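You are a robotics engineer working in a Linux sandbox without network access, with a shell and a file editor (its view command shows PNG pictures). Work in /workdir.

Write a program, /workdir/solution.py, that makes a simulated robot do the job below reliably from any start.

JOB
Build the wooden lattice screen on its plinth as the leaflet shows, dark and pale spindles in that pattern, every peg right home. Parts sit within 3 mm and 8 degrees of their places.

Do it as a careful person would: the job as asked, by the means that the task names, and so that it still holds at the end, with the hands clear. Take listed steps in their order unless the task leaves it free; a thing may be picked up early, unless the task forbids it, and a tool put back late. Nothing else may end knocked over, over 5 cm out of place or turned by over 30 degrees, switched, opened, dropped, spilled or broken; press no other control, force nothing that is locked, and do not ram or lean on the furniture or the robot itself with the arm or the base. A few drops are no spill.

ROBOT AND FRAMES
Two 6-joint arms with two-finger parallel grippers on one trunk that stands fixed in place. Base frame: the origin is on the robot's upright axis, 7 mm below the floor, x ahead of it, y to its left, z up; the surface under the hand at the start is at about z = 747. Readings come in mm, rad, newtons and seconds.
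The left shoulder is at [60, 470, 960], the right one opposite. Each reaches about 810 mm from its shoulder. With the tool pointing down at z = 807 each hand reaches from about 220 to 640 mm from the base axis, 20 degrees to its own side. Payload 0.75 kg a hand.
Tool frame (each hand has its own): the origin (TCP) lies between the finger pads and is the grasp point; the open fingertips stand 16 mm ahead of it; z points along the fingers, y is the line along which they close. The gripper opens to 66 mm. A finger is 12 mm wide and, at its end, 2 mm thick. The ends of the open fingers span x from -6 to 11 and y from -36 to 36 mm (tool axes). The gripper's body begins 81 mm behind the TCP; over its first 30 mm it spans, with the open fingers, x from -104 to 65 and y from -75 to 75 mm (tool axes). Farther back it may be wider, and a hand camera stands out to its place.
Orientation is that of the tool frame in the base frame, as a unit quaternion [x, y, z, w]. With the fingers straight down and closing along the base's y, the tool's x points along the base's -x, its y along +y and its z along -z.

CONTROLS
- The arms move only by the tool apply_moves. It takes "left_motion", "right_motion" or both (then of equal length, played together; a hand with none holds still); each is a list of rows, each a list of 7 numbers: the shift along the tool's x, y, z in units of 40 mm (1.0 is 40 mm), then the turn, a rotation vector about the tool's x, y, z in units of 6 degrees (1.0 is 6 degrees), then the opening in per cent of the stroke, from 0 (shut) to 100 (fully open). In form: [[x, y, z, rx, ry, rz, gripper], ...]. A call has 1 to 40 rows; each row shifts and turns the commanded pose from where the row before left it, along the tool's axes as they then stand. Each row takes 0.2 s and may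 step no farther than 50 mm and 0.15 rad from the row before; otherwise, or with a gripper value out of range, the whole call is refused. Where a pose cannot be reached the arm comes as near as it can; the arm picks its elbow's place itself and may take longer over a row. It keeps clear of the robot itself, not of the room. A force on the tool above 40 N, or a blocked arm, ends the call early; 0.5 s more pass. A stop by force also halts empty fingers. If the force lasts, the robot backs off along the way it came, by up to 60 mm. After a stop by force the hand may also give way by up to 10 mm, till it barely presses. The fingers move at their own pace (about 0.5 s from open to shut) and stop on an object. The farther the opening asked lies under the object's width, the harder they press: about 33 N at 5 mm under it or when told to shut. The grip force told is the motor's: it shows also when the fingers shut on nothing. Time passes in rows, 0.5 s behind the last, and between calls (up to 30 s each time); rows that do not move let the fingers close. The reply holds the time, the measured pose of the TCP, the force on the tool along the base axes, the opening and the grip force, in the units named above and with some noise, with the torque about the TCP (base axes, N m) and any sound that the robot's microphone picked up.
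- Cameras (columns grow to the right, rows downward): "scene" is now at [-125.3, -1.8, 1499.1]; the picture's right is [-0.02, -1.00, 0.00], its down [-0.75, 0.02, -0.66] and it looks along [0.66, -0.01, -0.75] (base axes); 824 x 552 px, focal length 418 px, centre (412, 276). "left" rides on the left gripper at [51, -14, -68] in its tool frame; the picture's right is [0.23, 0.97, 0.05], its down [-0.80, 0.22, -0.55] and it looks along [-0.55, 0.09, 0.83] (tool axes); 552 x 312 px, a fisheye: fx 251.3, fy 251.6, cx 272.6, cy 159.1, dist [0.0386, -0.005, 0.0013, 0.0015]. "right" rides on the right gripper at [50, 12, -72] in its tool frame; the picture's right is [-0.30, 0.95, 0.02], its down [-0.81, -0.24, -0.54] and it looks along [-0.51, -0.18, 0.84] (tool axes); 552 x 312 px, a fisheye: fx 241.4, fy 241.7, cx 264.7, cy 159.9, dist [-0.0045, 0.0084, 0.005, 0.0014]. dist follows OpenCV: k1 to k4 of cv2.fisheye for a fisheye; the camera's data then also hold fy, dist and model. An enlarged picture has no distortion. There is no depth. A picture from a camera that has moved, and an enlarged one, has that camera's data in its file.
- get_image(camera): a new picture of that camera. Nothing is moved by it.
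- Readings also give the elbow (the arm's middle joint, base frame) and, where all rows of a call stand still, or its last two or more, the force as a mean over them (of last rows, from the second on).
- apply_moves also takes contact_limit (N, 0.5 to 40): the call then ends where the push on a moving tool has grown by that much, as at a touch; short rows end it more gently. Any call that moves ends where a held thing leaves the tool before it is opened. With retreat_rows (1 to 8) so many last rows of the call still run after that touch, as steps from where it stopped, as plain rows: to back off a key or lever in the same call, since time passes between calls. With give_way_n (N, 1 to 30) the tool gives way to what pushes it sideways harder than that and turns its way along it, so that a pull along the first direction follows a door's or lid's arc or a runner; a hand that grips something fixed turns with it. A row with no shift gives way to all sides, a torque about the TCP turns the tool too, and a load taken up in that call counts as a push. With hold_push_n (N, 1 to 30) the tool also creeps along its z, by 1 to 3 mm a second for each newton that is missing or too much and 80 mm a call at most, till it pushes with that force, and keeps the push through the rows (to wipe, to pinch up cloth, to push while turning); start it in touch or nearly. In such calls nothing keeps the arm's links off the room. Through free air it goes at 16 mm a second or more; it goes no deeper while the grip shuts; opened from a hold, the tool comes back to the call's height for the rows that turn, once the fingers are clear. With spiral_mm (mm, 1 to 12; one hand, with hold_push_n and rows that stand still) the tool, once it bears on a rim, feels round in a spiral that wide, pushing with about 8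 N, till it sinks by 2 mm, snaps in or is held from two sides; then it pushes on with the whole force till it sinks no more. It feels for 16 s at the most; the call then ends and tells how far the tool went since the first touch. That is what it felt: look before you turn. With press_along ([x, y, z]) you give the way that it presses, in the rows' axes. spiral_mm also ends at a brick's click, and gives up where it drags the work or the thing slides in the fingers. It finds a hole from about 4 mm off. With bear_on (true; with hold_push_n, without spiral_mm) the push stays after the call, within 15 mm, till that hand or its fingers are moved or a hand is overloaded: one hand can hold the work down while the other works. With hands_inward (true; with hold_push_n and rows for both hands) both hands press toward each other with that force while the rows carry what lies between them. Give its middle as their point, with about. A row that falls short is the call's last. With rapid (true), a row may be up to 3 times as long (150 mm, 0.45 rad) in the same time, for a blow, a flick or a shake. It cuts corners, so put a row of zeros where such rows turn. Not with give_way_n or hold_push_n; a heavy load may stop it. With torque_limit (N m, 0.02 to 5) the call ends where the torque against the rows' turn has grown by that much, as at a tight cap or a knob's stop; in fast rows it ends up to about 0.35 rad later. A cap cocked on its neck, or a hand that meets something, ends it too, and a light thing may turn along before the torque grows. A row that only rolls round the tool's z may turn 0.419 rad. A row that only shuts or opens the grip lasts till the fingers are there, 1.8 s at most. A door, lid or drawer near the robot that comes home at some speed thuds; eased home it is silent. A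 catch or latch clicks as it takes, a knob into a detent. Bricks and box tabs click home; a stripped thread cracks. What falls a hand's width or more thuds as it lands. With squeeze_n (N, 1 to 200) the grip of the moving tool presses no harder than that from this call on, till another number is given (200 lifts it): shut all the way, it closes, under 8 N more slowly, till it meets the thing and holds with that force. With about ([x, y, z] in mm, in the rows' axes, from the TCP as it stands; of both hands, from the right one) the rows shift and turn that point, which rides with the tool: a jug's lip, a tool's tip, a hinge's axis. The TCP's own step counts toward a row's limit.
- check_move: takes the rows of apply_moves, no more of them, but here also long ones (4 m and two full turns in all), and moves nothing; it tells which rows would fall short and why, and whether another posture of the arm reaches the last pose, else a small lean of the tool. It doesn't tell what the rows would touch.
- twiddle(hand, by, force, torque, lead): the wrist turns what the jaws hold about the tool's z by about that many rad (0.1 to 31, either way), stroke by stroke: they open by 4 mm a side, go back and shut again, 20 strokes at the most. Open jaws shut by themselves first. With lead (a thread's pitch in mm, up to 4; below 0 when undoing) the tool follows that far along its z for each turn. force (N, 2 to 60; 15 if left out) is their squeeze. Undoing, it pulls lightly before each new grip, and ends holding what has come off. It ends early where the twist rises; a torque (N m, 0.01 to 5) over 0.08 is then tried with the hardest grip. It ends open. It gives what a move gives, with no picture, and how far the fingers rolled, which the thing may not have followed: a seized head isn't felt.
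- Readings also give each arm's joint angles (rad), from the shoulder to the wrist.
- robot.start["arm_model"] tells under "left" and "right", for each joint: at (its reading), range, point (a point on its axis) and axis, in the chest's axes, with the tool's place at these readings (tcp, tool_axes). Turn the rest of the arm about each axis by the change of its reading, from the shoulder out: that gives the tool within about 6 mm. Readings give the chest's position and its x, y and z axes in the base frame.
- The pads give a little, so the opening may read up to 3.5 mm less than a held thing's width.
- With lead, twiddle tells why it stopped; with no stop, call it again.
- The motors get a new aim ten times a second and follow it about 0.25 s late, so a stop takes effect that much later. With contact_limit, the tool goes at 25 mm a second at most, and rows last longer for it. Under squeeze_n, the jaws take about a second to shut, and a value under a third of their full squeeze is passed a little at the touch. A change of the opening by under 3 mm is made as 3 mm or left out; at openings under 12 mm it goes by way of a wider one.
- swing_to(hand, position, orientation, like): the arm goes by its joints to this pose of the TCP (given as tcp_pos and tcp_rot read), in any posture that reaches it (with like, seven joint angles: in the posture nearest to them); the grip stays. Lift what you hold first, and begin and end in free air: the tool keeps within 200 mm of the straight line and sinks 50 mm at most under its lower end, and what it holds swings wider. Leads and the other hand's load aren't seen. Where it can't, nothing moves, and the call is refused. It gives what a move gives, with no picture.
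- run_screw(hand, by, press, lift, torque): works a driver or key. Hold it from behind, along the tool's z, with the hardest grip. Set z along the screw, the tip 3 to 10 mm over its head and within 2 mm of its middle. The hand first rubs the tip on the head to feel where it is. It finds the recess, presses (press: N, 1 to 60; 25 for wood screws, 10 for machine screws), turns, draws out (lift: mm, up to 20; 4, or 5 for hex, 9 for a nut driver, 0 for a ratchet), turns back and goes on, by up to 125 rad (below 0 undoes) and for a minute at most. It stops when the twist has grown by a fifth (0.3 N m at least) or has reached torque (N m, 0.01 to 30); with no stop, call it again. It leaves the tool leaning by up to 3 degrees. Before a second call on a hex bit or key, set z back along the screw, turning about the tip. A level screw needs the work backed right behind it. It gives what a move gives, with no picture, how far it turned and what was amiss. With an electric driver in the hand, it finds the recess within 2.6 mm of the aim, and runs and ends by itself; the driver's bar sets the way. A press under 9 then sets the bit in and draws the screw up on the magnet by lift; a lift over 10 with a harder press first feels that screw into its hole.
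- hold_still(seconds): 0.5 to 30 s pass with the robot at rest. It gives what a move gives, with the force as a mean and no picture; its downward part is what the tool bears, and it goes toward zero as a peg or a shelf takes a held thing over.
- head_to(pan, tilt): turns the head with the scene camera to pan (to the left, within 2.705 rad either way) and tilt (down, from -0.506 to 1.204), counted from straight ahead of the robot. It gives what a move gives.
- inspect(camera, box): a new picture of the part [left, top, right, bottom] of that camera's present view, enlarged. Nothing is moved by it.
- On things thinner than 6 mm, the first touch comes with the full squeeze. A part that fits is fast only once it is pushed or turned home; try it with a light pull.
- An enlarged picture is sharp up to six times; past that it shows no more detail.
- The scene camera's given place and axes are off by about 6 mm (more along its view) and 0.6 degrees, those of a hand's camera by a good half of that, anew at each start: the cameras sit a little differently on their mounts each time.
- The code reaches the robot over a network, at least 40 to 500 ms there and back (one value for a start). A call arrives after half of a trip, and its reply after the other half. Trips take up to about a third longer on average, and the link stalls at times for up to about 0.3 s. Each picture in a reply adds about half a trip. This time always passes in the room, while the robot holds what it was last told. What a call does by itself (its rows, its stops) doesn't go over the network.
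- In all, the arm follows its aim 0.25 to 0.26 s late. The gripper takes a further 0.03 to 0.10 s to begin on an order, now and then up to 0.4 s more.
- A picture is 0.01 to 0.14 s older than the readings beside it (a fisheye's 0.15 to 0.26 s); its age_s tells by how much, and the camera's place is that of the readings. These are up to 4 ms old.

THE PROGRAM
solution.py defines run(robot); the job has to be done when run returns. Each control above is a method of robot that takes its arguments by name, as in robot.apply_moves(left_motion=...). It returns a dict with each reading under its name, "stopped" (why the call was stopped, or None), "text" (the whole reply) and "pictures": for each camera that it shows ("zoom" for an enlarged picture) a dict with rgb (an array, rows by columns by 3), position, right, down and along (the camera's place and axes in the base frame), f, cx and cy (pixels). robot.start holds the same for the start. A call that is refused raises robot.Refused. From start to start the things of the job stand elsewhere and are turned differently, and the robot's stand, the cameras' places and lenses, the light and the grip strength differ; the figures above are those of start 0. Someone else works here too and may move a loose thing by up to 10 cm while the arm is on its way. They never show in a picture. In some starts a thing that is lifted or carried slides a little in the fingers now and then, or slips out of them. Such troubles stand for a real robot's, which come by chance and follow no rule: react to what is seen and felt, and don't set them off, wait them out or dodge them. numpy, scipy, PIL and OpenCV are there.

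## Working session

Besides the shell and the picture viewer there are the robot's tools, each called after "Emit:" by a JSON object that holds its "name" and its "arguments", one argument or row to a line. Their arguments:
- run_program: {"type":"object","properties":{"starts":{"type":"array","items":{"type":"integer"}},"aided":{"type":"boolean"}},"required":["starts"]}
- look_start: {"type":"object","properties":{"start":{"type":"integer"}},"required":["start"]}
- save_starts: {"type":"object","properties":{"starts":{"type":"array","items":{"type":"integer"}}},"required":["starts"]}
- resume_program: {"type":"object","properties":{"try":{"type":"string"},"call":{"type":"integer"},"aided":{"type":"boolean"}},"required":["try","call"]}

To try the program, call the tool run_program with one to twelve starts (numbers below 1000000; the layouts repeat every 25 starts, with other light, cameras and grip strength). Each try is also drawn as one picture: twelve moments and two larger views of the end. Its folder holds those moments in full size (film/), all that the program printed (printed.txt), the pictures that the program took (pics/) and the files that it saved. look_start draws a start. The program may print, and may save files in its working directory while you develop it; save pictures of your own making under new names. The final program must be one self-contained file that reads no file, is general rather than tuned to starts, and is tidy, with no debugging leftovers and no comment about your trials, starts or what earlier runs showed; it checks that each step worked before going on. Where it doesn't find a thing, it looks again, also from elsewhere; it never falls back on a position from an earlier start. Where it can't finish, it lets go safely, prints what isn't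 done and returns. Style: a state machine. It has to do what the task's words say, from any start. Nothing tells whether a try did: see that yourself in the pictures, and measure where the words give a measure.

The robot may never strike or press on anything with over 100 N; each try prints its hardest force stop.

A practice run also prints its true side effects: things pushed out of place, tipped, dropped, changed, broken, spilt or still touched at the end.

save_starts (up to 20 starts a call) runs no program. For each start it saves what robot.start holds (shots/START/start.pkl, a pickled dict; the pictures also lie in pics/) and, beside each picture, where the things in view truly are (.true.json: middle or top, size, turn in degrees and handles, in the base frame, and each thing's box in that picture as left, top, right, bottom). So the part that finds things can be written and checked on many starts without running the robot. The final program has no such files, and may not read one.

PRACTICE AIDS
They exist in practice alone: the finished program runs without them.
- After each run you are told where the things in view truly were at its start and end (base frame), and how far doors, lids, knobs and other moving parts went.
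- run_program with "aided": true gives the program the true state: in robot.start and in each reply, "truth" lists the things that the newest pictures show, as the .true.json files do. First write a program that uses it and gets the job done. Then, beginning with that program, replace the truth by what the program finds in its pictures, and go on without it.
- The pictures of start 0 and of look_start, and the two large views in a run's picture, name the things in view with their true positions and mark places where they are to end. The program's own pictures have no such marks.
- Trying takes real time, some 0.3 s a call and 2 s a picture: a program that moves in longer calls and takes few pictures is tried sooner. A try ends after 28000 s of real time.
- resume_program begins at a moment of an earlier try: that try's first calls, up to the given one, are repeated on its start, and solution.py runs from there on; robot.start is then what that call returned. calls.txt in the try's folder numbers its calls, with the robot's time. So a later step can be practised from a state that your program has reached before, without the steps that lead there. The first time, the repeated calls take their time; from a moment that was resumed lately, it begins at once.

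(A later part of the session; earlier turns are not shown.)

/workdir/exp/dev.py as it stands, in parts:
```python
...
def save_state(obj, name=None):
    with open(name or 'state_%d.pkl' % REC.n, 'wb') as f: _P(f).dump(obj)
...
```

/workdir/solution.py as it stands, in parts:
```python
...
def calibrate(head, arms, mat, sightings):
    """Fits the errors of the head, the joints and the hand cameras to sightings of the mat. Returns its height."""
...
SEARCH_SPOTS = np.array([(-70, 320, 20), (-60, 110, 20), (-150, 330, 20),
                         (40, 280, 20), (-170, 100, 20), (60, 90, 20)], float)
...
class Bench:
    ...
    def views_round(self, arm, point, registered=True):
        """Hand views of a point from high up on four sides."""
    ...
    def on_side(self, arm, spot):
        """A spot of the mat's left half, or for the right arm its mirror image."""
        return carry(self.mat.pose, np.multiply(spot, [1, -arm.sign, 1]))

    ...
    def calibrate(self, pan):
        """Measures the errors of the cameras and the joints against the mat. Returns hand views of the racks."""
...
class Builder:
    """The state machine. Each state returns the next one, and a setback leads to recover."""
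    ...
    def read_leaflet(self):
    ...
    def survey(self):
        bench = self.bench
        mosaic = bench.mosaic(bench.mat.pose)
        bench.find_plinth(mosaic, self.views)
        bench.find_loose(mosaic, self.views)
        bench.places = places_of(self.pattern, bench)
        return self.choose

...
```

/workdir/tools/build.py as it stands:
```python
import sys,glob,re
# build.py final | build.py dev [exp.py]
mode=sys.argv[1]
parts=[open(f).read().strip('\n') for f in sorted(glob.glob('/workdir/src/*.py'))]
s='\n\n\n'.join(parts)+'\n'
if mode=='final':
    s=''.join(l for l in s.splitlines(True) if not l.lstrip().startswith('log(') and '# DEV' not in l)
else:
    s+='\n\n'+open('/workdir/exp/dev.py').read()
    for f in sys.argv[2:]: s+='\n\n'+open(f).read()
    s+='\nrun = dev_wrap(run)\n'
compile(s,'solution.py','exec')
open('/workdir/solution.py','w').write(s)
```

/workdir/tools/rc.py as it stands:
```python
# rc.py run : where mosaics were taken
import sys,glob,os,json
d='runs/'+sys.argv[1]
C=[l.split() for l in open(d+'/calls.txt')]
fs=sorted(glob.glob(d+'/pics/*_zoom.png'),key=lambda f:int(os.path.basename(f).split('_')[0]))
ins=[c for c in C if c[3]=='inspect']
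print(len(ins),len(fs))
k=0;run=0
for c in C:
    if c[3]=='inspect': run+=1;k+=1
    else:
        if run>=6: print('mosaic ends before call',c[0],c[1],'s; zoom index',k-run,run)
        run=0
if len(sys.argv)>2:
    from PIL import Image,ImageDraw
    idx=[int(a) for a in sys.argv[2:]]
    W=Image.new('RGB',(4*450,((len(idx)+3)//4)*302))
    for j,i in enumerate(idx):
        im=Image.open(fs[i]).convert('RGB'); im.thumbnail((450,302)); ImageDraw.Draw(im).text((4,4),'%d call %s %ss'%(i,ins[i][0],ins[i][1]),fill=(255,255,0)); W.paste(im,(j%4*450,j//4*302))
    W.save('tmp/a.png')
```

View /workdir/tmp/b.png

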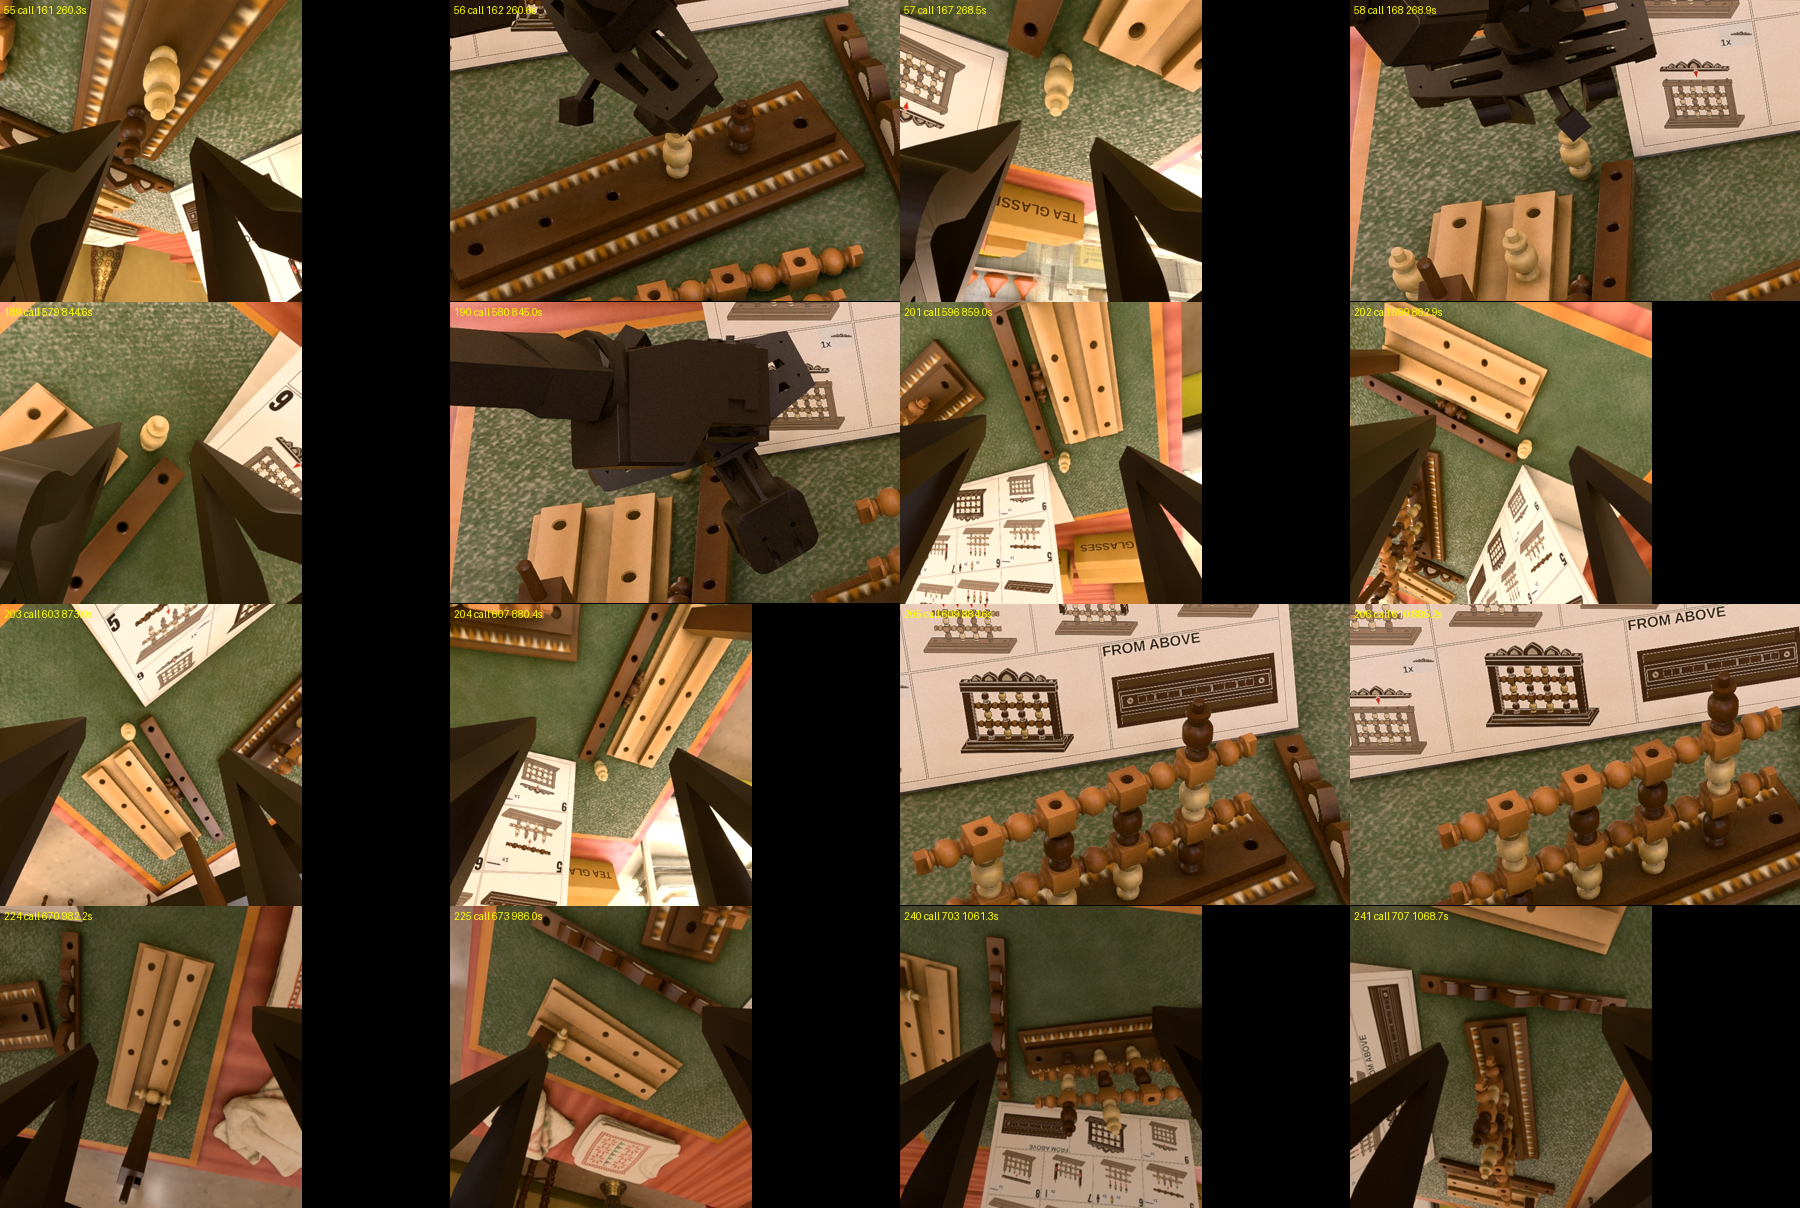

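View /workdir/tmp/a.png

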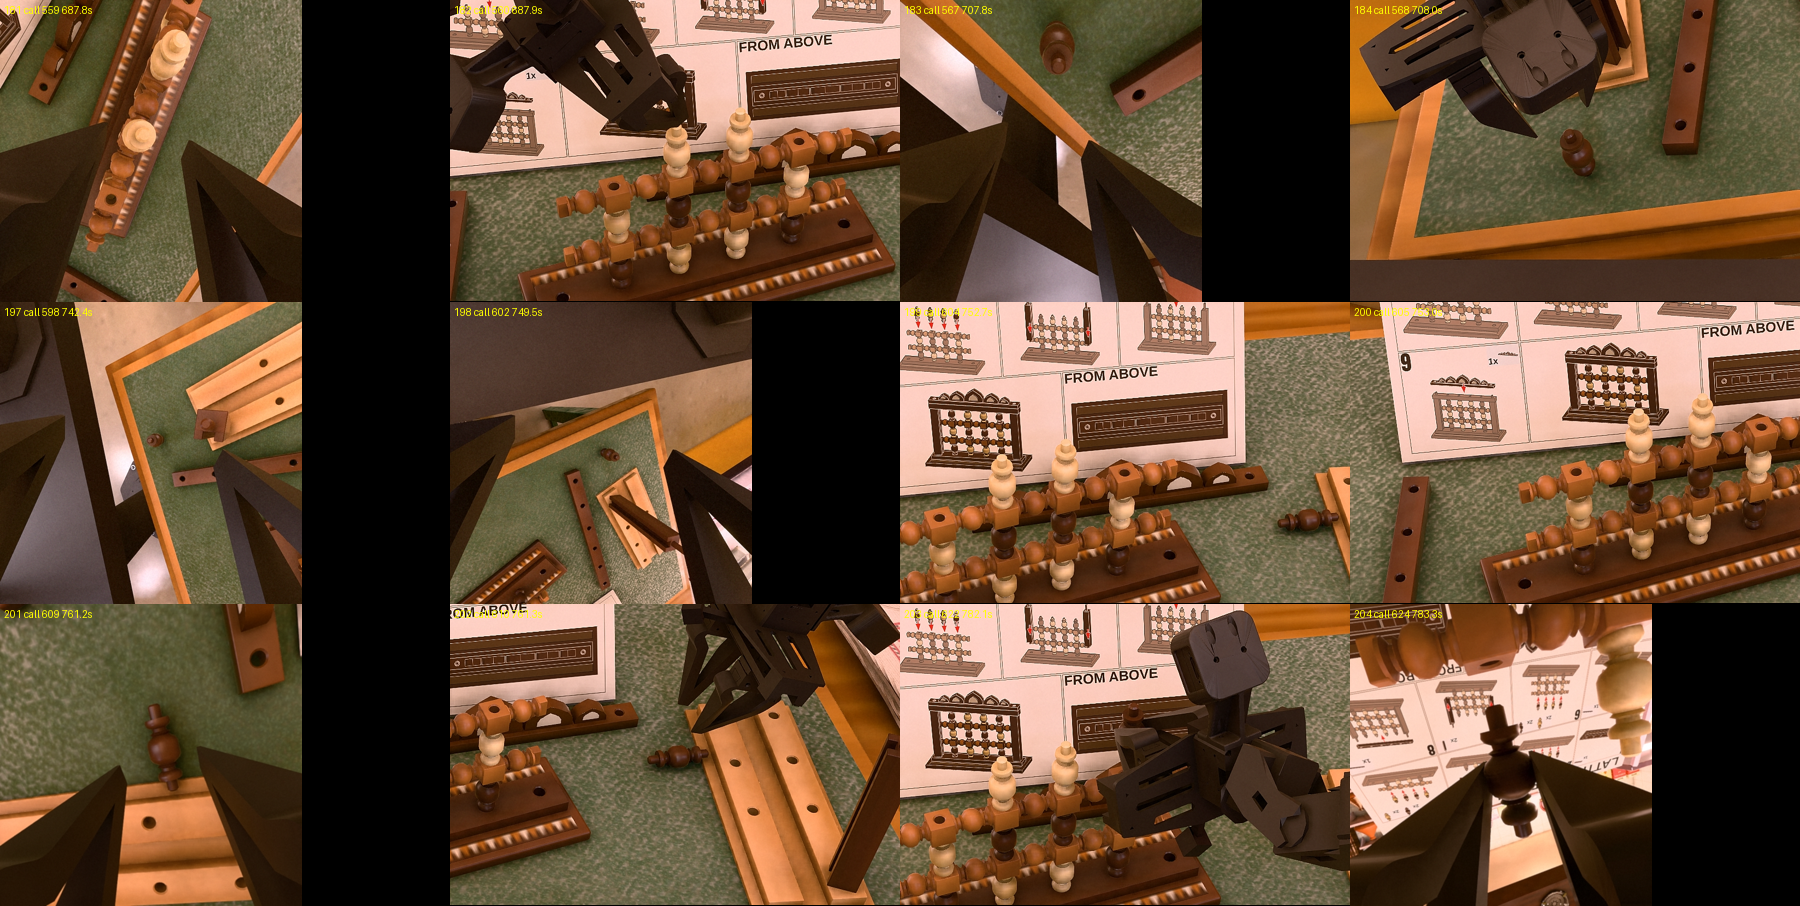

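```bash
cd /workdir && grep -n "SEARCH_SPOTS" solution.py; python3 tools/rc.py 037_start73 222 223 276 277 278 279 290 291 292 293 300 301 306 307 312 313 >/dev/null; awk '/^def find_spindles/,/^def find_askew/' src/62_finding.py | head -120; grep -n "def " src/62_finding.py
```

```text
1841:SEARCH_SPOTS = np.array([(-70, 320, 20), (-60, 110, 20), (-150, 330, 20),
1934:        views = [view for arm in self.arms for view in self.views_round(arm, self.on_side(arm, SEARCH_SPOTS[0]), False)]
2644:        if self.searches == len(SEARCH_SPOTS):
2646:        spot, self.searches = SEARCH_SPOTS[self.searches], self.searches + 1
def find_spindles(shape, mat, views, known):
    """Yields the spindles that stand in the racks, then those that stand, lean or lie about, the doubtful ones last."""
    known, doubtful = list(known), []
    for hole in [hole for rack in known if rack.kind == "rack" for hole in carry(rack.pose, rack.shape.holes[:, :3])]:
        fit = Fit(shape, frame(None, hole + 20 * shape.scale * UP), (1, 1, 1, 2, 2, 0), views, solids_of(known, -0.2))
        found = Thing("spindle", shape, fit.pose, tone_of(fit.pose, views))
        found.quality = fit.quality; QS.append(("seated", fit.quality, fit.share, fit.pose[:3, 3]))  # DEV
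        if fit.quality > SURE["spindle"] and fit.share > 0.3 and not overlaps(found, known):
            known.append(found)
            yield found
    dice = np.random.default_rng(0)
    rises, turns = 1 - np.arange(300) / 300, 2.4 * np.arange(300)
    axes = np.c_[np.sqrt(1 - rises[:, None] ** 2) * np.c_[np.cos(turns), np.sin(turns)], rises]
    searches = [(UP[None], np.c_[1.3 * dice.normal(size=(600, 2)), np.linspace(-19, 5, 600)]),
                (axes, dice.normal(size=(30, 3)) * [1.1, 1.1, 1.8])]
    for point in belly_guesses(shape, mat, views, known, 100):
        if gaps(point[None], solids_of(known)).min() > 4:
            fit = best_fit(Fit(shape, pose, (1.5, 1.5, 1.5, 6, 6, 0), views, solids_of(known))
                           for search in searches for pose in spindles_near(shape, point, views, *search))
            found = Thing("spindle", shape, fit.pose, tone_of(fit.pose, views))
            found.quality = fit.quality; QS.append(("spindle", fit.quality, fit.share, fit.pose[:3, 3]))  # DEV
            if fit.quality > SURE["spindle"] and not overlaps(found, known):
                known.append(found)
                yield found
            elif fit.quality > SURE["spindle"] - 0.04:
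                doubtful.append((fit.quality, found))
    yield from best_first(doubtful, known)
QS = []  # DEV
19:    def __init__(self, kind, shape, pose, tone=None):
22:    def __str__(self):
26:    def skin(self):
30:    def size(self):
34:    def middle(self):
38:    def roll(self):
43:    def toppled(self):
47:    def lead_ins(self):
55:    def __init__(self, kind, shape, tone, base, seat):
64:    def pose(self):
68:    def lead_ins(self):
74:def slab(pose, middle, half):
80:def solids_of(things, margin=0.0):
84:def peaks(score, count, radius):
90:def resting(shape, axes):
101:    def __init__(self, mat, views):
118:    def cells(self, points, eye):
122:    def silhouette(self, size, origin, eye, shape, pose):
129:    def guesses(self, shape, rest, known, count):
161:def overlaps(thing, others):
165:def best_fit(fits):
169:def best_first(finds, known):
179:def propped(thing, solids):
191:def fit_lying(kind, shape, about, rests, spread, plan, views, solids):
210:def find_lying(kind, shape, plan, views, known):
229:def grooved(shape, pose, views, solids):
248:def groove_turn(stile, views, solids, trust=0.0):
255:def poll(mat, views, images, heights):
271:def find_standing_stiles(shape, mat, views, known):
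291:def roundness(view, radius, z):
306:def belly_guesses(shape, mat, views, known, count):
315:def spindles_near(shape, point, views, axes, shifts):
339:def tone_of(pose, views):
351:def find_spindles(shape, mat, views, known):
```

View /workdir/tmp/a.png

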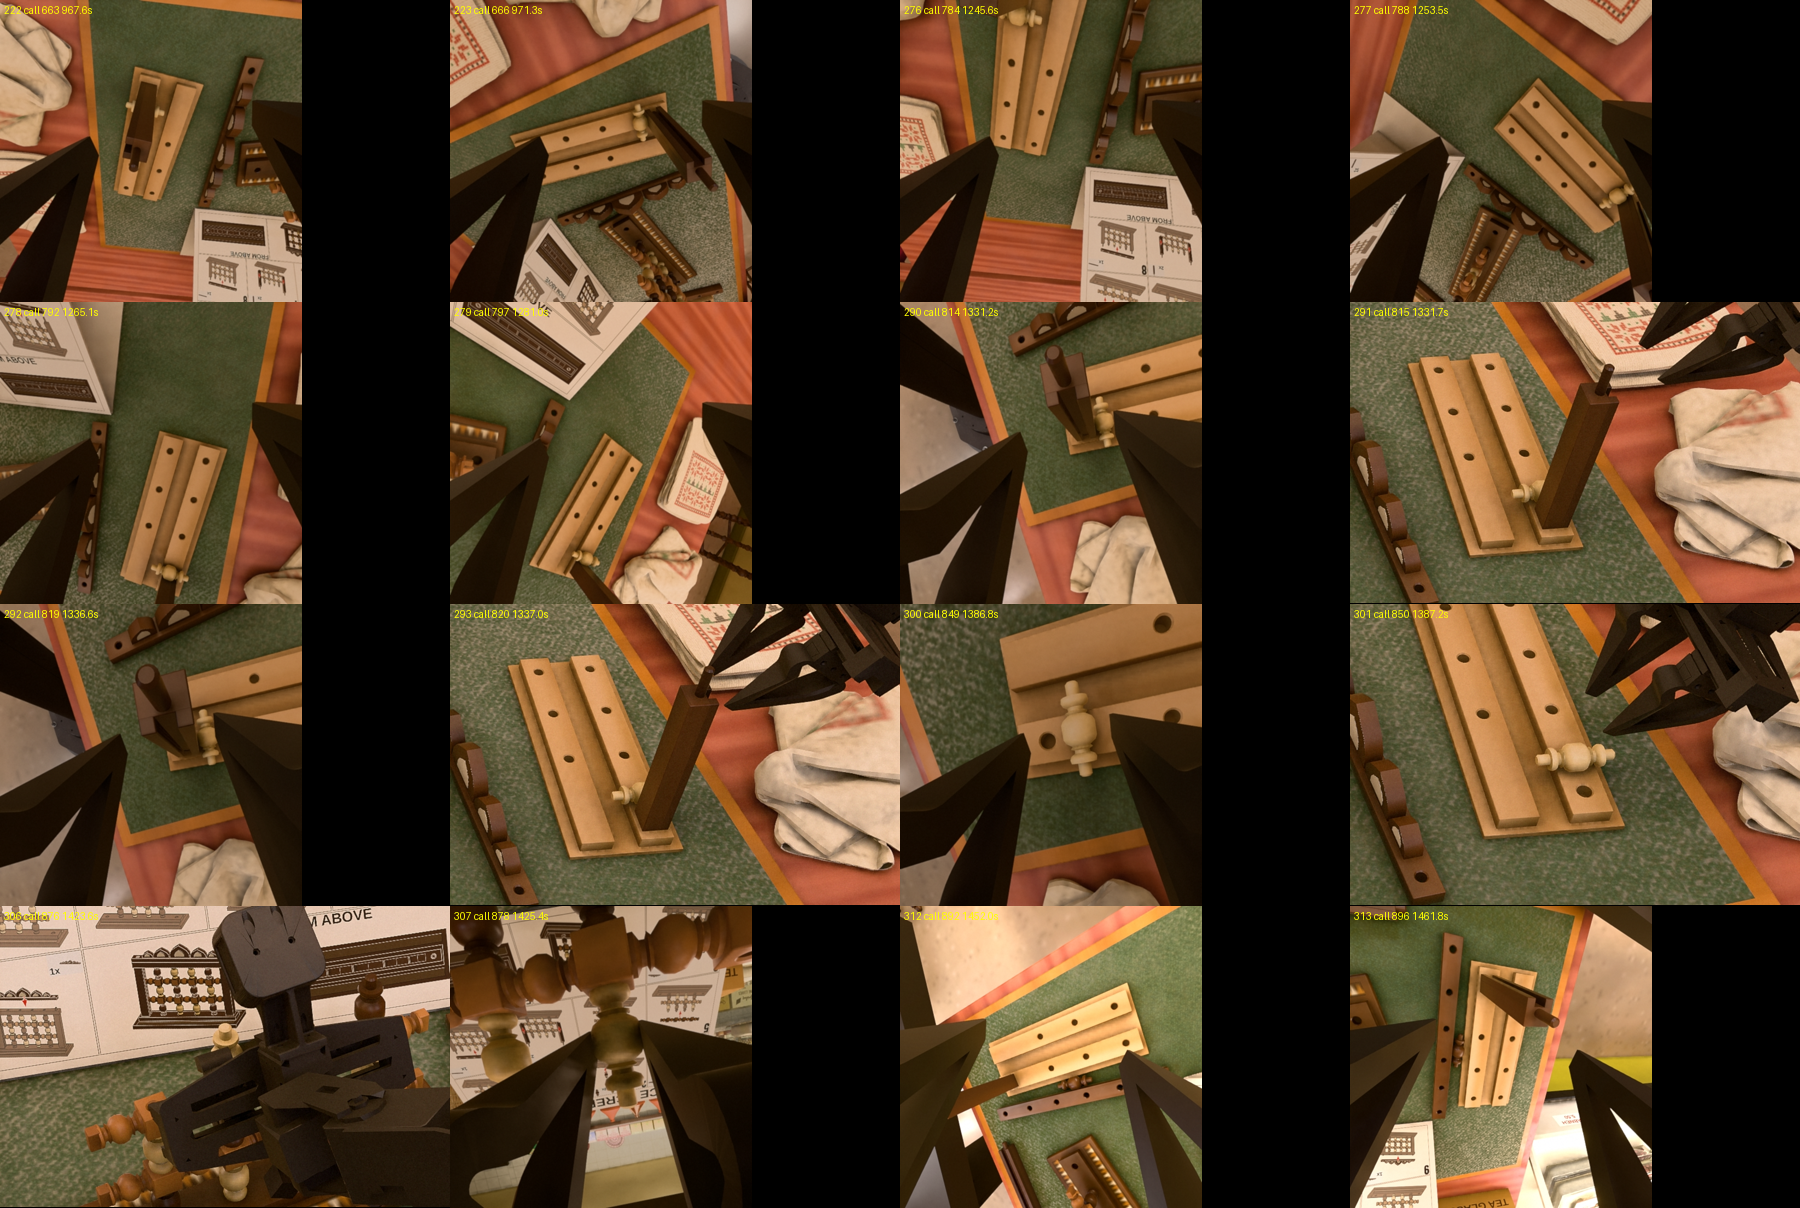

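```bash
cd /workdir && sed -n 255,350p src/62_finding.py; grep -n "SURE =" src/*.py; sed -n 1,16p src/75_bench.py; awk '/def views_round/,/def look_at_lattice/' src/75_bench.py | head -150
```

```text
def poll(mat, views, images, heights):
    """The mean of images, one for each view, at the points over the mat. Returns it by height, and its chart."""
    chart = Chart(mat.pose, -mat.HALF - 30, mat.HALF + [-60, 30], 3.0)
    votes, voters = np.zeros((2, len(heights), *chart.shape), np.float32)
    for view, image in zip(views, images):
        coarse = np.stack(np.meshgrid(*(np.arange(4, n, 8) for n in view.size)), -1)
        free = ~hidden(view.eye + 300 * view.rays(coarse.reshape(-1, 2)), view.eye, view.solids)
        free = cv2.resize(np.float32(free.reshape(coarse.shape[:2])), tuple(map(int, view.size)))
        image = cv2.merge([np.float32(image) * free, free])
        for k, height in enumerate(heights):
            drawn = chart.draw(view, image, height)[0]
            votes[k] += drawn[..., 0]
            voters[k] += drawn[..., 1]
    return (votes + 0.15) / (voters + 0.6), chart


def find_standing_stiles(shape, mat, views, known):
    """Yields the stiles that stand upright: where all views show dark wood at all heights."""
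    known = list(known)
    dark = [(view.edges.tones[..., 0] < np.log(125)) & (view.edges.tones[..., 1] > 0.33) for view in views]
    votes, chart = poll(mat, views, dark, shape.scale * np.linspace(25, 170, 8))
    votes = blur(votes.mean(0), 2)
    for cell in peaks(votes, 8, 8):
        foot = chart.points(cell * 1.0, 17.5 * shape.scale)
        if votes[tuple(cell)] < 0.45 or overlaps(Thing("stile", shape, frame(None, foot)), known):
            continue
        fit = best_fit(Fit(shape, frame(about_z(yaw), foot), (4, 4, 3, 0.7, 0.7, 12), views, solids_of(known))
                       for yaw in np.radians([0, 120, 240]))
        start = fit.pose @ groove_turn(Thing("stile", shape, fit.pose), views, solids_of(known))
        fit = Fit(shape, start, (1, 1, 1, 0.3, 0.3, 3), views, solids_of(known))
        log("stile", votes[tuple(cell)], fit.quality)
        if fit.quality > SURE["stile"]:
            known.append(Thing("stile", shape, fit.pose))
            yield known[-1]


def roundness(view, radius, z):
    """For every other pixel, how well the edges round it outline a ball at about a height."""
    pixels = np.stack(np.meshgrid(*(np.arange(0, n, 2) for n in view.size)), -1)
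    rays = view.rays(pixels)
    middles = view.eye + rays * (z - view.eye[2]) / np.minimum(rays[..., 2:], -0.2)
    right = unit(np.cross(view.pose[:3, 1], rays))
    spans = [np.float32(view.project(middles + radius * way) - pixels) for way in (right, np.cross(rays, right))]
    total = np.zeros(pixels.shape[:2], np.float32)
    for angle in np.arange(16, dtype=np.float32) * np.pi / 8:
        c, s = np.cos(angle), np.sin(angle)
        rim = np.float32(pixels) + c * spans[0] + s * spans[1]
        total += view.edges.near(rim[..., 0], rim[..., 1], np.array([c, s]), 6)
    return cv2.resize(total / (16 * 255), tuple(map(int, view.size)))


def belly_guesses(shape, mat, views, known, count):
    """The points over the mat at which most views show a ball the size of a spindle's belly."""
    heights = np.arange(10, 52, 4.0)
    votes, chart = poll(mat, views, [roundness(view, 10.8 * shape.scale, mat.z + 27) for view in views], heights)
    points = np.array([chart.points(cell * 1.0, heights[votes[:, cell[0], cell[1]].argmax()])
                       for cell in peaks(votes.max(0), 8 * count, 2)])
    return points[gaps(points, solids_of(known)).min(0) > 6][:count]


def spindles_near(shape, point, views, axes, shifts):
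    """Of some directions and some shifts from a point, the poses of a spindle that best suit the views."""
    score = np.zeros((len(axes), len(shifts)))
    for view in views:
        if view.inside(view.project(point), 10) and not hidden(point[None], view.eye, view.solids)[0]:
            sight = unit(view.eye - point)
            z = axes * np.where(axes @ sight < 0, -1, 1)[:, None]
            y = unit(np.cross(z, sight))
            outlines = shape.aspects[np.round(np.degrees(np.arccos(z @ sight)) / 10).astype(int)]
            points, tangents = (outlines[..., k:k + 3] @ np.stack([np.cross(y, z), y, z], 1) for k in (0, 3))
            pixels = view.project(point + points)
            normals = (view.project(point + points + 0.1 * tangents) - pixels)[..., ::-1] * [1, -1]
            moves = np.float32(view.project(point + shifts) - view.project(point))
            u, v = (np.float32(pixels[..., k, None]) + moves[:, k] for k in (0, 1))
            score += view.edges.near(u, v, normals, 4).mean(1) / 255
            core = point + axes[:, None] * shape.scale * np.array([0, -24, -17, 17, 24])[:, None]
            tones = cv2.remap(view.edges.tones, np.float32(view.project(core)), None, cv2.INTER_LINEAR)
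            score -= 0.25 * np.minimum(norm(tones[:, 1:] - tones[:, :1]), 0.8).mean(1, keepdims=True)
    for _ in range(min(len(axes), 3)):
        axis, shift = np.unravel_index(score.argmax(), score.shape)
        yield frame(about_z(heading(axes[axis])) @ about_y(np.arccos(axes[axis, 2])), point + shifts[shift])
        score[np.abs(axes @ axes[axis]) > 0.85] = -np.inf


def tone_of(pose, views):
    """Whether the spindle at a pose is dark or pale, as against the felt in the same views."""
    shades = []
    for view in views:
        pixel, felt = view.project(pose[:3, 3]), felt_colour(log_colour(view.rgb[::6, ::6]).reshape(-1, 3))
        if felt is not None and view.inside(pixel, 6) and not hidden(pose[None, :3, 3], view.eye, view.solids)[0]:
            shades.append(np.median(log_colour(cv2.getRectSubPix(view.rgb, (11, 11), tuple(pixel)))[..., 1]) - felt[1])
    TS.append(np.median(shades))  # DEV
    return "pale" if shades and np.median(shades) > 0.04 else "dark"
TS = []  # DEV


src/62_finding.py:6:SURE = {"plinth": 0.62, "rack": 0.54, "bar": 0.66, "rail": 0.7, "crest": 0.54, "stile": 0.56, "spindle": 0.55}
# ---------------------------------------------------------------- the bench

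KIT = {"rack": 2, "stile": 2, "rail": 1, "crest": 1, "bar": 2, "spindle": 12}
SEARCH_SPOTS = np.array([(-70, 320, 20), (-60, 110, 20), (-150, 330, 20),
                         (40, 280, 20), (-170, 100, 20), (60, 90, 20)], float)
EYES = np.array([(-200, 50, 330), (0, 160, 325), (120, 0, 325), (-100, -150, 320)], float)
CALIBRATION_POSES = [((-60, 80, 120), 10, 0, 50), ((-170, 60, 100), 5, 0, -40), ((-60, 30, 110), 25, 0, 140),
                     ((-160, 20, 150), 30, 30, 20), ((-130, 80, 110), -15, -40, -40)]


class Bench:
    """What is known of the things on the table, and the ways to look at them and move among them."""

    def __init__(self, robot):
        self.robot = robot
        self.arms = [Arm(robot, "left"), Arm(robot, "right")]
    def views_round(self, arm, point, registered=True):
        """Hand views of a point from high up on four sides."""
        views = []
        if arm.opening < STROKE - 4:
            arm.set_grip(STROKE)
        for eye in point + EYES * [1, -arm.sign, 1]:
            back = 10 * unit((arm.shoulder + [200, 0, 0] - eye) * [1, 1, 0])
            for q in next(filter(None, (arm.vantages(eye + k * back, point) for k in range(40))), [])[:1]:
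                self.travel(arm, q)
                views.append(arm.look())
        self.park(arm)
        return [self.register(view) for view in views] if registered else views

    def on_side(self, arm, spot):
        """A spot of the mat's left half, or for the right arm its mirror image."""
        return carry(self.mat.pose, np.multiply(spot, [1, -arm.sign, 1]))

    def lay_out(self, z, mosaic):
        """Maps the mat at a height. The table, the robot's deck and all that lies off the mat become obstacles."""
        for view in (self.head.whole, *mosaic):
            view.pose = self.head.true_camera(view.read_pose)
        pose = find_mat(self.head.whole, z)
        if pose is None:
            raise Setback("the mat is not in sight")
        self.mat = Mat(pose, mosaic)
        self.fixtures = [slab(pose, (0, 0, -55), (900, 1200, 50)), slab(frame(), (-20, 0, 740), (200, 600, 95)),
                         slab(pose, (0, -700, 0), (400, 200, 60)), slab(pose, (0, 700, 0), (400, 200, 60))]

    def calibrate(self, pan):
        """Measures the errors of the cameras and the joints against the mat. Returns hand views of the racks."""
        for arm in self.arms:
            arm.swing(arm.leaning(np.r_[arm.pose[:2, 3], 1110], 10))
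            arm.swing(arm.rest)
        pose = find_mat(self.head.overview(pan), 750.0)
        if pose is None:
            raise Setback("the mat is not in sight")
        mosaic = self.mosaic(pose)
        self.lay_out(750.0, mosaic)
        self.loose = [slab(pose, (0, 0, 0), (400, 600, 220))]
        views = [view for arm in self.arms for view in self.views_round(arm, self.on_side(arm, SEARCH_SPOTS[0]), False)]
        self.adjust(mosaic, views, (45, 6, 3), 30)
        stiles = find_standing_stiles(self.shapes["stile"], self.mat, mosaic + views, [])
        self.loose = [slab(pose, (0, 0, 0), (400, 600, 50)), slab(pose, (300, 0, 0), (170, 250, 260)), *stiles]
        low_views = []
        for arm in self.arms:
            for place, *angles in CALIBRATION_POSES:
                q = arm.leaning(self.on_side(arm, place), *angles)
                if Obstacles(self.things).clearance(arm_balls(arm, q, gripper_balls(STROKE))) > 15:
                    self.travel(arm, q)
                    low_views.append(arm.look())
            self.park(arm)
        self.adjust(mosaic, views + low_views, (25, 4), 12)
        self.adjust(mosaic, views + low_views, (6, 3), 4)
        for view in views:
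            self.register(view)
        self.loose = []
        return views

    def adjust(self, mosaic, views, searches, doubt):
        """One round of calibration on hand views whose poses are in doubt by so many mm."""
        matches = [(view, self.mat.locate(view, searches, doubt)) for view in views]
        sightings = [(view, *match) for view, match in matches if match is not None]
        log("located", len(sightings), "of", len(views))
        if any(sum(view.owner is arm for view, *_ in sightings) < 2 for arm in self.arms):
            raise Setback("a hand's camera does not make out the mat")
        self.lay_out(calibrate(self.head, self.arms, self.mat, sightings), mosaic)
        for view in views:
            view.pose = view.owner.true_camera(view.read_pose)
        log("z", self.mat.z, *[np.degrees(arm.offsets) for arm in self.arms])

    def register(self, view):
        """Corrects the pose of a hand view by the felt that it shows."""
        if self.mat.locate(view, (5, 3), 1.5) is None:
            self.mat.locate(view, (12, 4, 3), 5)
        return view

    def find_plinth(self, mosaic, views):
        """Finds the plinth, and by its size that of the kit. Its x is to point to the robot's right."""
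        shape = self.shapes["plinth"]
        for found in find_lying("plinth", shape, Plan(self.mat, mosaic), mosaic, []):
            level = frame(about_z(heading(found.pose[:3, 0])), (*found.pose[:2, 3], self.mat.z))
            fit = Fit(shape, level, (2, 2, 1, 0, 0, 0.3, 0.03), mosaic + views)
            self.shapes = make_shapes(shape.scale * fit.growth)
            self.plinth = Thing("plinth", self.shapes["plinth"], fit.pose @ HALF_TURNS[int(fit.pose[1, 0] > 0)])
            log("plinth", fit.quality, self.plinth.shape.scale, self.plinth.pose[:3, 3], self.mat.z)
            return
        raise Setback("the plinth is not in sight")

    def follow_plinth(self, mosaic):
        """Notes where the plinth now is, with all that it bears."""
        plinth = self.plinth
        fit = Fit(plinth.shape, plinth.pose, (2, 2, 0, 0, 0, 1), mosaic, solids_of(self.built[1:] + self.loose))
        log("  plinth again", fit.quality, deg6(step_between(plinth.pose, fit.pose)))
        found = None
        if fit.quality < SURE["plinth"]:
            found = next(find_lying("plinth", plinth.shape, Plan(self.mat, mosaic), mosaic, []), None)
        if found is None and fit.quality < 0.4:
            raise Setback("the plinth is not in sight")
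        pose = (found or fit).pose
        plinth.pose = shifted(pose @ HALF_TURNS[int(pose[1, 0] > 0)], (plinth.pose - pose)[2, 3] * UP)

    def review(self):
        """Empties the places whose parts are gone, from the top down to the first layer that still bears one.

        If the lattice has tipped over on its pegs, leaning holds its parts as they now stand.
        """
        top = max(thing.middle[2] for thing in self.built)
        middles = carry(self.plinth.pose, [(x, 0, 0.6 * (top - self.mat.z)) for x in (-70, 70)])
        views, bearing = [self.head.look(middle, 125) for middle in middles], -np.inf
        sway = self.sway(views)
        slack, moved = (1, frame()) if sway is None else (3, sway)
        parts = {place: Thing(place.kind, place.shape, moved @ place.pose, place.tone) for place in self.built[1:]}
        for place in self.built[:0:-1]:
            if place.pose[2, 3] > bearing - 5 or (place.kind == "stile" and not self.places[-2].filled):
                part = parts[place]
                others = [parts.get(thing, thing) for thing in self.built + self.loose if thing is not place]
                fit = Fit(part.shape, part.pose, slack * np.array([1, 1, 0.5, *[60 / part.size] * 3]), views,
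                          solids_of(others, -0.2), frame(position=part.middle))
                log("    review", place, round(fit.quality, 2), round(fit.share, 2), misfit(place, fit.pose).ravel())
                seated = sway is not None or norm(seen_misfit(place, fit.pose, views[0])).max() < 2.8
                part.pose, place.filled = fit.pose, (seated and fit.quality > 0.48) or fit.share < 0.2
                if place.filled and place.kind != "stile":
                    bearing = place.pose[2, 3]
        self.leaning = [] if sway is None else [parts[place] for place in self.built[1:]]

    def sway(self, views, limit=3.8):
        """The move by which the top bar has tipped off its place, if it is over a limit."""
        hinge = self.plinth.pose @ frame(position=24 * self.plinth.shape.scale * UP)
        for bar in [place for place in self.built if place.kind == "bar"][-1:]:
            starts = [hinge @ frame(about_x(0.17 * k)) @ inverse(hinge) @ bar.pose for k in (0, -1, 1, -2, 2)]
            fit = best_fit([Fit(bar.shape, start, (3, 3, 2.5, 4, 1, 1.5), views, about=hinge) for start in starts])
            log("    sway", round(fit.quality, 2), misfit(bar, fit.pose).ravel())
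            if fit.quality > 0.44 and norm(seen_misfit(bar, fit.pose, views[0]).mean(0)) > limit:
                return fit.pose @ inverse(bar.pose)
        return None

    def missing(self, kind):
        return max(KIT[kind] - sum(thing.kind == kind for thing in self.loose + self.built), 0)

    def find_askew(self, place):
        """Looks for a part that sticks askew in an open place."""
        extents = np.ptp(place.shape.skin, axis=0)
        turns = np.minimum(400 / np.maximum(np.roll(extents, 1), np.roll(extents, 2)), 8)
        foot = frame(place.pose[:3, :3], (*place.pose[:2, 3], place.skin[:, 2].min() + 6))
        doubt, solids = Doubt(foot, (1.5, 1.5, place.size / 50 + 1, *turns)), solids_of(self.built + self.loose, -0.2)
        view = self.head.look(place.middle, place.size / 2 + 30)
        starts = [doubt(np.array([0, 0, 1, *tilt, 0])) @ place.pose for tilt in itertools.product((-2, 0, 2), repeat=2)]
        fit = best_fit(Fit(place.shape, start, doubt.spread, [view], solids, foot) for start in starts)
        log("  askew", place, round(fit.quality, 2), round(fit.share, 2), misfit(place, fit.pose).ravel())
        part = Thing(place.kind, place.shape, fit.pose, place.tone)
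```

```bash
cd /workdir && cat exp/dev.py tools/lib.py | cut -c1-220; ls exp
```

```text
# ---- dev only
import os, pickle, time, traceback, sys
np.set_printoptions(precision=2, suppress=True, linewidth=220)
class Recorder:
    def __init__(s, robot):
        s._r = robot; s.start = robot.start; s.Refused = robot.Refused; s.n = 0; s.clock = 0; s.truth = robot.start.get('truth')
        s._f = open('rec.pkl', 'wb'); s._put('start', {}, robot.start)
    def _put(s, name, kw, r):
        if isinstance(r, dict):
            s.clock = r.get('clock', s.clock); s.truth = r.get('truth', s.truth)
            r = dict(r); r['pictures'] = {k: {a: b for a, b in v.items() if a != 'rgb'} for k, v in r.get('pictures', {}).items()}
        pickle.dump((s.n, name, kw, r), s._f); s._f.flush()
    def __getattr__(s, name):
        if name.startswith('_'): raise AttributeError(name)
        def call(**kw):
            s.n += 1
            try: r = getattr(s._r, name)(**kw)
            except s.Refused as e:
                s._put(name, kw, str(e)); s.n -= 1; log('REFUSED', name, str(e)[:200]); raise
            s._put(name, kw, r)
            if r.get('stopped'): log('STOPPED', r['stopped'])
            for l in r['text'].split('\n'):
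                if name not in ('inspect', 'get_image') and not l.startswith(('left_', 'right_', 'clock', 'chest', 'head pan', 'left joints allow', 'right joints allow')): log('TEXT', l)
            return r
        return call
REC = None
LOG = None
def log(*a):
    global LOG
    if LOG is None: LOG = open('out.txt', 'w') if REC is not None and isinstance(REC, Recorder) else sys.stdout
    print('[%d %.0fs]' % (REC.n, REC.clock) if REC else '', *a, file=LOG, flush=True)
def dev_wrap(fn):
    def run(robot):
        global REC
        REC = Recorder(robot); t0 = time.time()
        try: fn(REC)
        except SystemExit: pass
        except Exception: log(traceback.format_exc()); print('EXC', traceback.format_exc()[-300:])
        log('real %.0f s, cpu %.0f s' % (time.time() - t0, time.process_time()))
    return run
class _P(pickle.Pickler):
    def persistent_id(s, o):
        if isinstance(o, Recorder): return 'robot'
        if isinstance(o, type) and globals().get(o.__name__) is o and o.__module__ == __name__: return 'class:' + o.__name__
class _U(pickle.Unpickler):
    def persistent_load(s, k): return REC if k == 'robot' else globals()[k[6:]]
def save_state(obj, name=None):
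    with open(name or 'state_%d.pkl' % REC.n, 'wb') as f: _P(f).dump(obj)
def load_state(path):
    with open(path, 'rb') as f: return _U(f).load()
def overlay(view, items, g=0.75):
    im=(255*(view.rgb/255.)**g).astype(np.uint8).copy()
    for it in items:
        if isinstance(it, (Fit,Sight)):
            for s in getattr(it,'sights',[it]):
                if s.view is view:
                    for p,k in zip(s.pixels+s.slope@(s.end-s.x),s.weights): cv2.circle(im,tuple((p*8).astype(int)),8,((0,255,0) if isinstance(s.shape,Group) else (0,255,255)) if k>.4 else (255,0,0),-1,cv2.LINE_AA,3)
        else:
            shape,pose=it[:2]; P,_=shape.outline(local(pose,view.eye))
            for p in view.project(carry(pose,P)):
                if abs(p).max()<3000: cv2.circle(im,tuple((p*8).astype(int)),8,it[2] if len(it)>2 else (0,255,255),-1,cv2.LINE_AA,3)
    return im
def note_sights(sights):
    if not isinstance(REC,Recorder) or not sights: return
    views=list({id(s.view):s.view for s in sights}.values()); ims=[overlay(v,sights) for v in views]
    ims=[cv2.resize(i,(int(552*i.shape[1]/i.shape[0]),552),interpolation=cv2.INTER_AREA) for i in ims]
    os.makedirs('fits',exist_ok=True); cv2.imwrite('fits/%04d.jpg'%REC.n,np.hstack(ims)[...,::-1],[cv2.IMWRITE_JPEG_QUALITY,88])
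STOP_AT=[None]
def checkpoint(b,state):
    n=state.__name__
    if n in('choose','recover','align','finish','search','carry'):
        os.makedirs('st',exist_ok=True); save_state((b,n),'st/%d.pkl'%REC.n)
    if STOP_AT[0] and STOP_AT[0](b,n): raise SystemExit
def resume(robot,path):
    b,n=load_state(path); REC.n=int(os.path.basename(path)[:-4]); b.calibrate=getattr(b,n); first=b.calibrate
    def once():
        del b.calibrate; return first()
    once.__name__='resumed'; b.calibrate=once; b.run()
def deg6(d): return d*[1,1,1,57.3,57.3,57.3]
View.__getstate__=lambda s:{k:v for k,v in s.__dict__.items() if k!='edges'}
Bench.leaning=[]; Bench.bars=[]; Builder.engaged=False
Builder.legs=0; Builder.more_push=0.0; Place.margin=0.0
# exec this: gives all of src + dev in the caller's globals
import glob
for _f in sorted(glob.glob('/workdir/%s/*.py'%__import__('os').environ.get('SRC','src')))+['/workdir/exp/dev.py']:
    exec(compile(open(_f).read(),_f,'exec'),globals())
def save(img,name='a'): cv2.imwrite('/workdir/tmp/%s.png'%name,np.ascontiguousarray(img[...,::-1]) if img.ndim==3 else img)
def tile(ims,cols,scale=1):
    h=max(i.shape[0] for i in ims); w=max(i.shape[1] for i in ims)
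    ims=[np.dstack([i]*3) if i.ndim==2 else i for i in ims]
    ims=[np.pad(i,((0,h-i.shape[0]),(0,w-i.shape[1]),(0,0))) for i in ims]
    ims+= [ims[0]*0]*(-len(ims)%cols)
    g=np.vstack([np.hstack(ims[k:k+cols]) for k in range(0,len(ims),cols)])
    return g if scale==1 else cv2.resize(g,None,fx=scale,fy=scale,interpolation=cv2.INTER_AREA)
def gamma(im,g=0.6): return (255*(im/255.)**g).astype(np.uint8)
def rectify(v,origin,ex,ey,xr,yr,res,grid=10,g=0.7):
    xs=np.arange(xr[0],xr[1],res); ys=np.arange(yr[0],yr[1],res)
    P=origin+xs[None,:,None]*ex+ys[:,None,None]*ey
    im=gamma(cv2.remap(v.rgb,v.project(P).astype(np.float32),None,cv2.INTER_CUBIC),g).copy()
    o=im.copy()
    for x in np.arange(np.ceil(xr[0]/grid)*grid,xr[1],grid):
        c=int(round((x-xr[0])/res)); cv2.line(o,(c,0),(c,len(ys)),(0,255,255) if x else (255,0,0),1)
    for y in np.arange(np.ceil(yr[0]/grid)*grid,yr[1],grid):
        c=int(round((y-yr[0])/res)); cv2.line(o,(0,c),(len(xs),c),(0,255,255) if y else (255,0,0),1)
    im=cv2.addWeighted(im,.7,o,.3,0)
    st=grid*(1 if grid/res>=28 else 2)
    for x in np.arange(np.ceil(xr[0]/st)*st,xr[1],st): cv2.putText(im,'%d'%x,(int((x-xr[0])/res)+1,10),0,.35,(255,255,0))
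    for y in np.arange(np.ceil(yr[0]/st)*st,yr[1],st): cv2.putText(im,'%d'%y,(0,int((y-yr[0])/res)-1),0,.35,(255,255,0))
    return im
def records(d):
    out=[]
    with open('/workdir/runs/%s/rec.pkl'%d,'rb') as f:
        while True:
            try: out.append(pickle.load(f))
            except EOFError: return out
def tcp_of(r,side):
    x,y,z,w=unit(r[side+'_tcp_rot']); return frame(turn(unit([x,y,z])*2*np.arctan2(norm([x,y,z]),w)),r[side+'_tcp_pos'])
def truth_of(d,last=True):
    th={}
    for r in records(d):
        if isinstance(r[3],dict):
            for t in r[3].get('truth',[]) or []: th[(t['name'],tuple(t['centre']))]=t
    return list(th.values())
def crop(v,p,r,size=200,im=None):
    c=v.project(p); k=size/(2*r*v.f/norm(p-v.eye)); M=np.array([[k,0,size/2-k*c[0]],[0,k,size/2-k*c[1]]])
    return cv2.warpAffine(v.rgb if im is None else im,M,(size,size),flags=cv2.INTER_CUBIC)
@functools.lru_cache(maxsize=None)
def _pics(d):
    fs=sorted(glob.glob('/workdir/runs/%s/pics/*_zoom.png'%d),key=lambda f:int(os.path.basename(f).split('_')[0]))
    ns=[r[0] for r in records(d) if r[1]=='inspect' and isinstance(r[3],dict)]
    return dict(zip(ns,fs[len(fs)-len(ns):]))
def pic(d,n): return np.ascontiguousarray(cv2.imread(_pics(d)[n])[...,::-1])
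def views_of(d,B,lo,hi):
    out=[]
    for n,name,kw,r in records(d):
        if isinstance(r,dict) and 'left_tcp_pos' in r and n<=hi:
            for a in B.arms: a.read(r)
        if name=='inspect' and lo<=n<=hi:
            p=dict(r['pictures']['zoom']); p['rgb']=pic(d,n); o={'scene':B.head,'left':B.arms[0],'right':B.arms[1]}[kw['camera']]; v=View(p,o); v.n=n; out.append(v)
    return out
b1.py
base.py
cam.py
dev.py
e1.py
e2.py
e3.py
e4.py
e5.py
e6.py
e7.py
e_cal.py
e_ins.py
k0.py
k1.py
mat.py
r1.py
r2.py
r3.py
r4.py
s1.py
t1.py
t2.py
```

```bash
cd /workdir && awk '/def find_loose/,/def look_at_lattice/' src/75_bench.py | head -60; sed -n 159,178p src/62_finding.py; cat tools/sub.py
```

```text
    def find_loose(self, mosaic, close_views):
        """Forgets the loose things that are no longer where they were, and looks for those that are missing."""
        views, plan = mosaic + close_views, Plan(self.mat, mosaic)
        for thing in list(self.loose):
            self.loose.remove(thing)
            fit = Fit(thing.shape, thing.pose, (1, 1, 1, 1, 1, 0.5), views, solids_of(self.loose + self.built))
            log("  again", thing.kind, thing.tone, round(fit.quality, 2), round(fit.share, 2))
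            if fit.quality > SURE[thing.kind] - 0.1 or fit.share < 0.3:
                self.loose.append(thing)
        for place in self.to_do:
            if abs(place.seat - self.to_do[0].seat)[2, 3] < 1 and self.missing(place.kind):
                self.find_askew(place)
        for kind in (*KIT, "lying stile"):
            shape, known = self.shapes[kind.split()[-1]], self.loose + self.built
            if kind == "spindle":
                finds = find_spindles(shape, self.mat, views, known) if close_views else []
            elif kind == "stile":
                finds = find_standing_stiles(shape, self.mat, views, known)
            else:
                finds = find_lying(kind.split()[-1], shape, plan, views, known)
            self.loose += itertools.islice(finds, self.missing(kind.split()[-1]))
        log("missing", {kind: self.missing(kind) for kind in KIT if self.missing(kind)})

    def gauge(self, arm, place, part, doubt, error):
        """Measures a part by a hand against its place, and notes where the base of that place now is."""
        borne = self.built[1:] if place.base is self.plinth else []
        seat = [place.base] + (borne[-9:] if place.kind != "stile" else [])
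        others = [thing for thing in borne if thing not in seat]
        scene = self.head.look(place.middle, max(place.size / 2 + 25, 75))
        gauging = Gauging(scene, arm.look(), seat, others, frame(position=place.pose[:3, 3]), part, doubt, error)
        if gauging.seat_changed:
            raise Setback("the work is not as it was")
        place.base.pose = gauging.shift @ place.base.pose
        return gauging

    def look_at_lattice(self, place):


def overlaps(thing, others):
    return len(others) > 0 and (gaps(thing.skin, solids_of(others)).min(0) < 1).mean() > 0.25


def best_fit(fits):
    return max(fits, key=lambda fit: fit.quality)


def best_first(finds, known):
    """Yields things in the order of their quality, but for those that lie where another one does."""
    known = list(known)
    for _, thing in sorted(finds, key=lambda find: -find[0]):
        thing.quality = _  # DEV
        if not overlaps(thing, known):
            known.append(thing)
            yield thing


import glob
def path(k): return glob.glob('/workdir/src/%s*'%k)[0]
def sub(k, old, new):
    s=open(path(k)).read(); assert s.count(old)==1,(k,old,s.count(old)); open(path(k),'w').write(s.replace(old,new))
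def between(k, start, end, new):
    s=open(path(k)).read(); i=s.index(start); j=s.index(end,i) if end else len(s); open(path(k),'w').write(s[:i]+new+s[j:])
```

```bash
cd /workdir && cp solution.py final_v10.py && cat > exp/u1.py <<'E'
def run(robot):
    b=Builder(robot); b.calibrate(); b.read_leaflet(); B=b.bench
    mosaic=B.mosaic(B.mat.pose); save_state((b,mosaic),'survey.pkl')
    B.mosaic=lambda p:mosaic; b.survey(); del B.mosaic
    S=[]
    for spot in SEARCH_SPOTS:
        S.append([v for arm in B.arms for v in B.views_round(arm,B.on_side(arm,spot))])
    save_state((b,S),'searches.pkl')
E
python3 tools/build.py dev exp/u1.py
```

```text
(no output)
```

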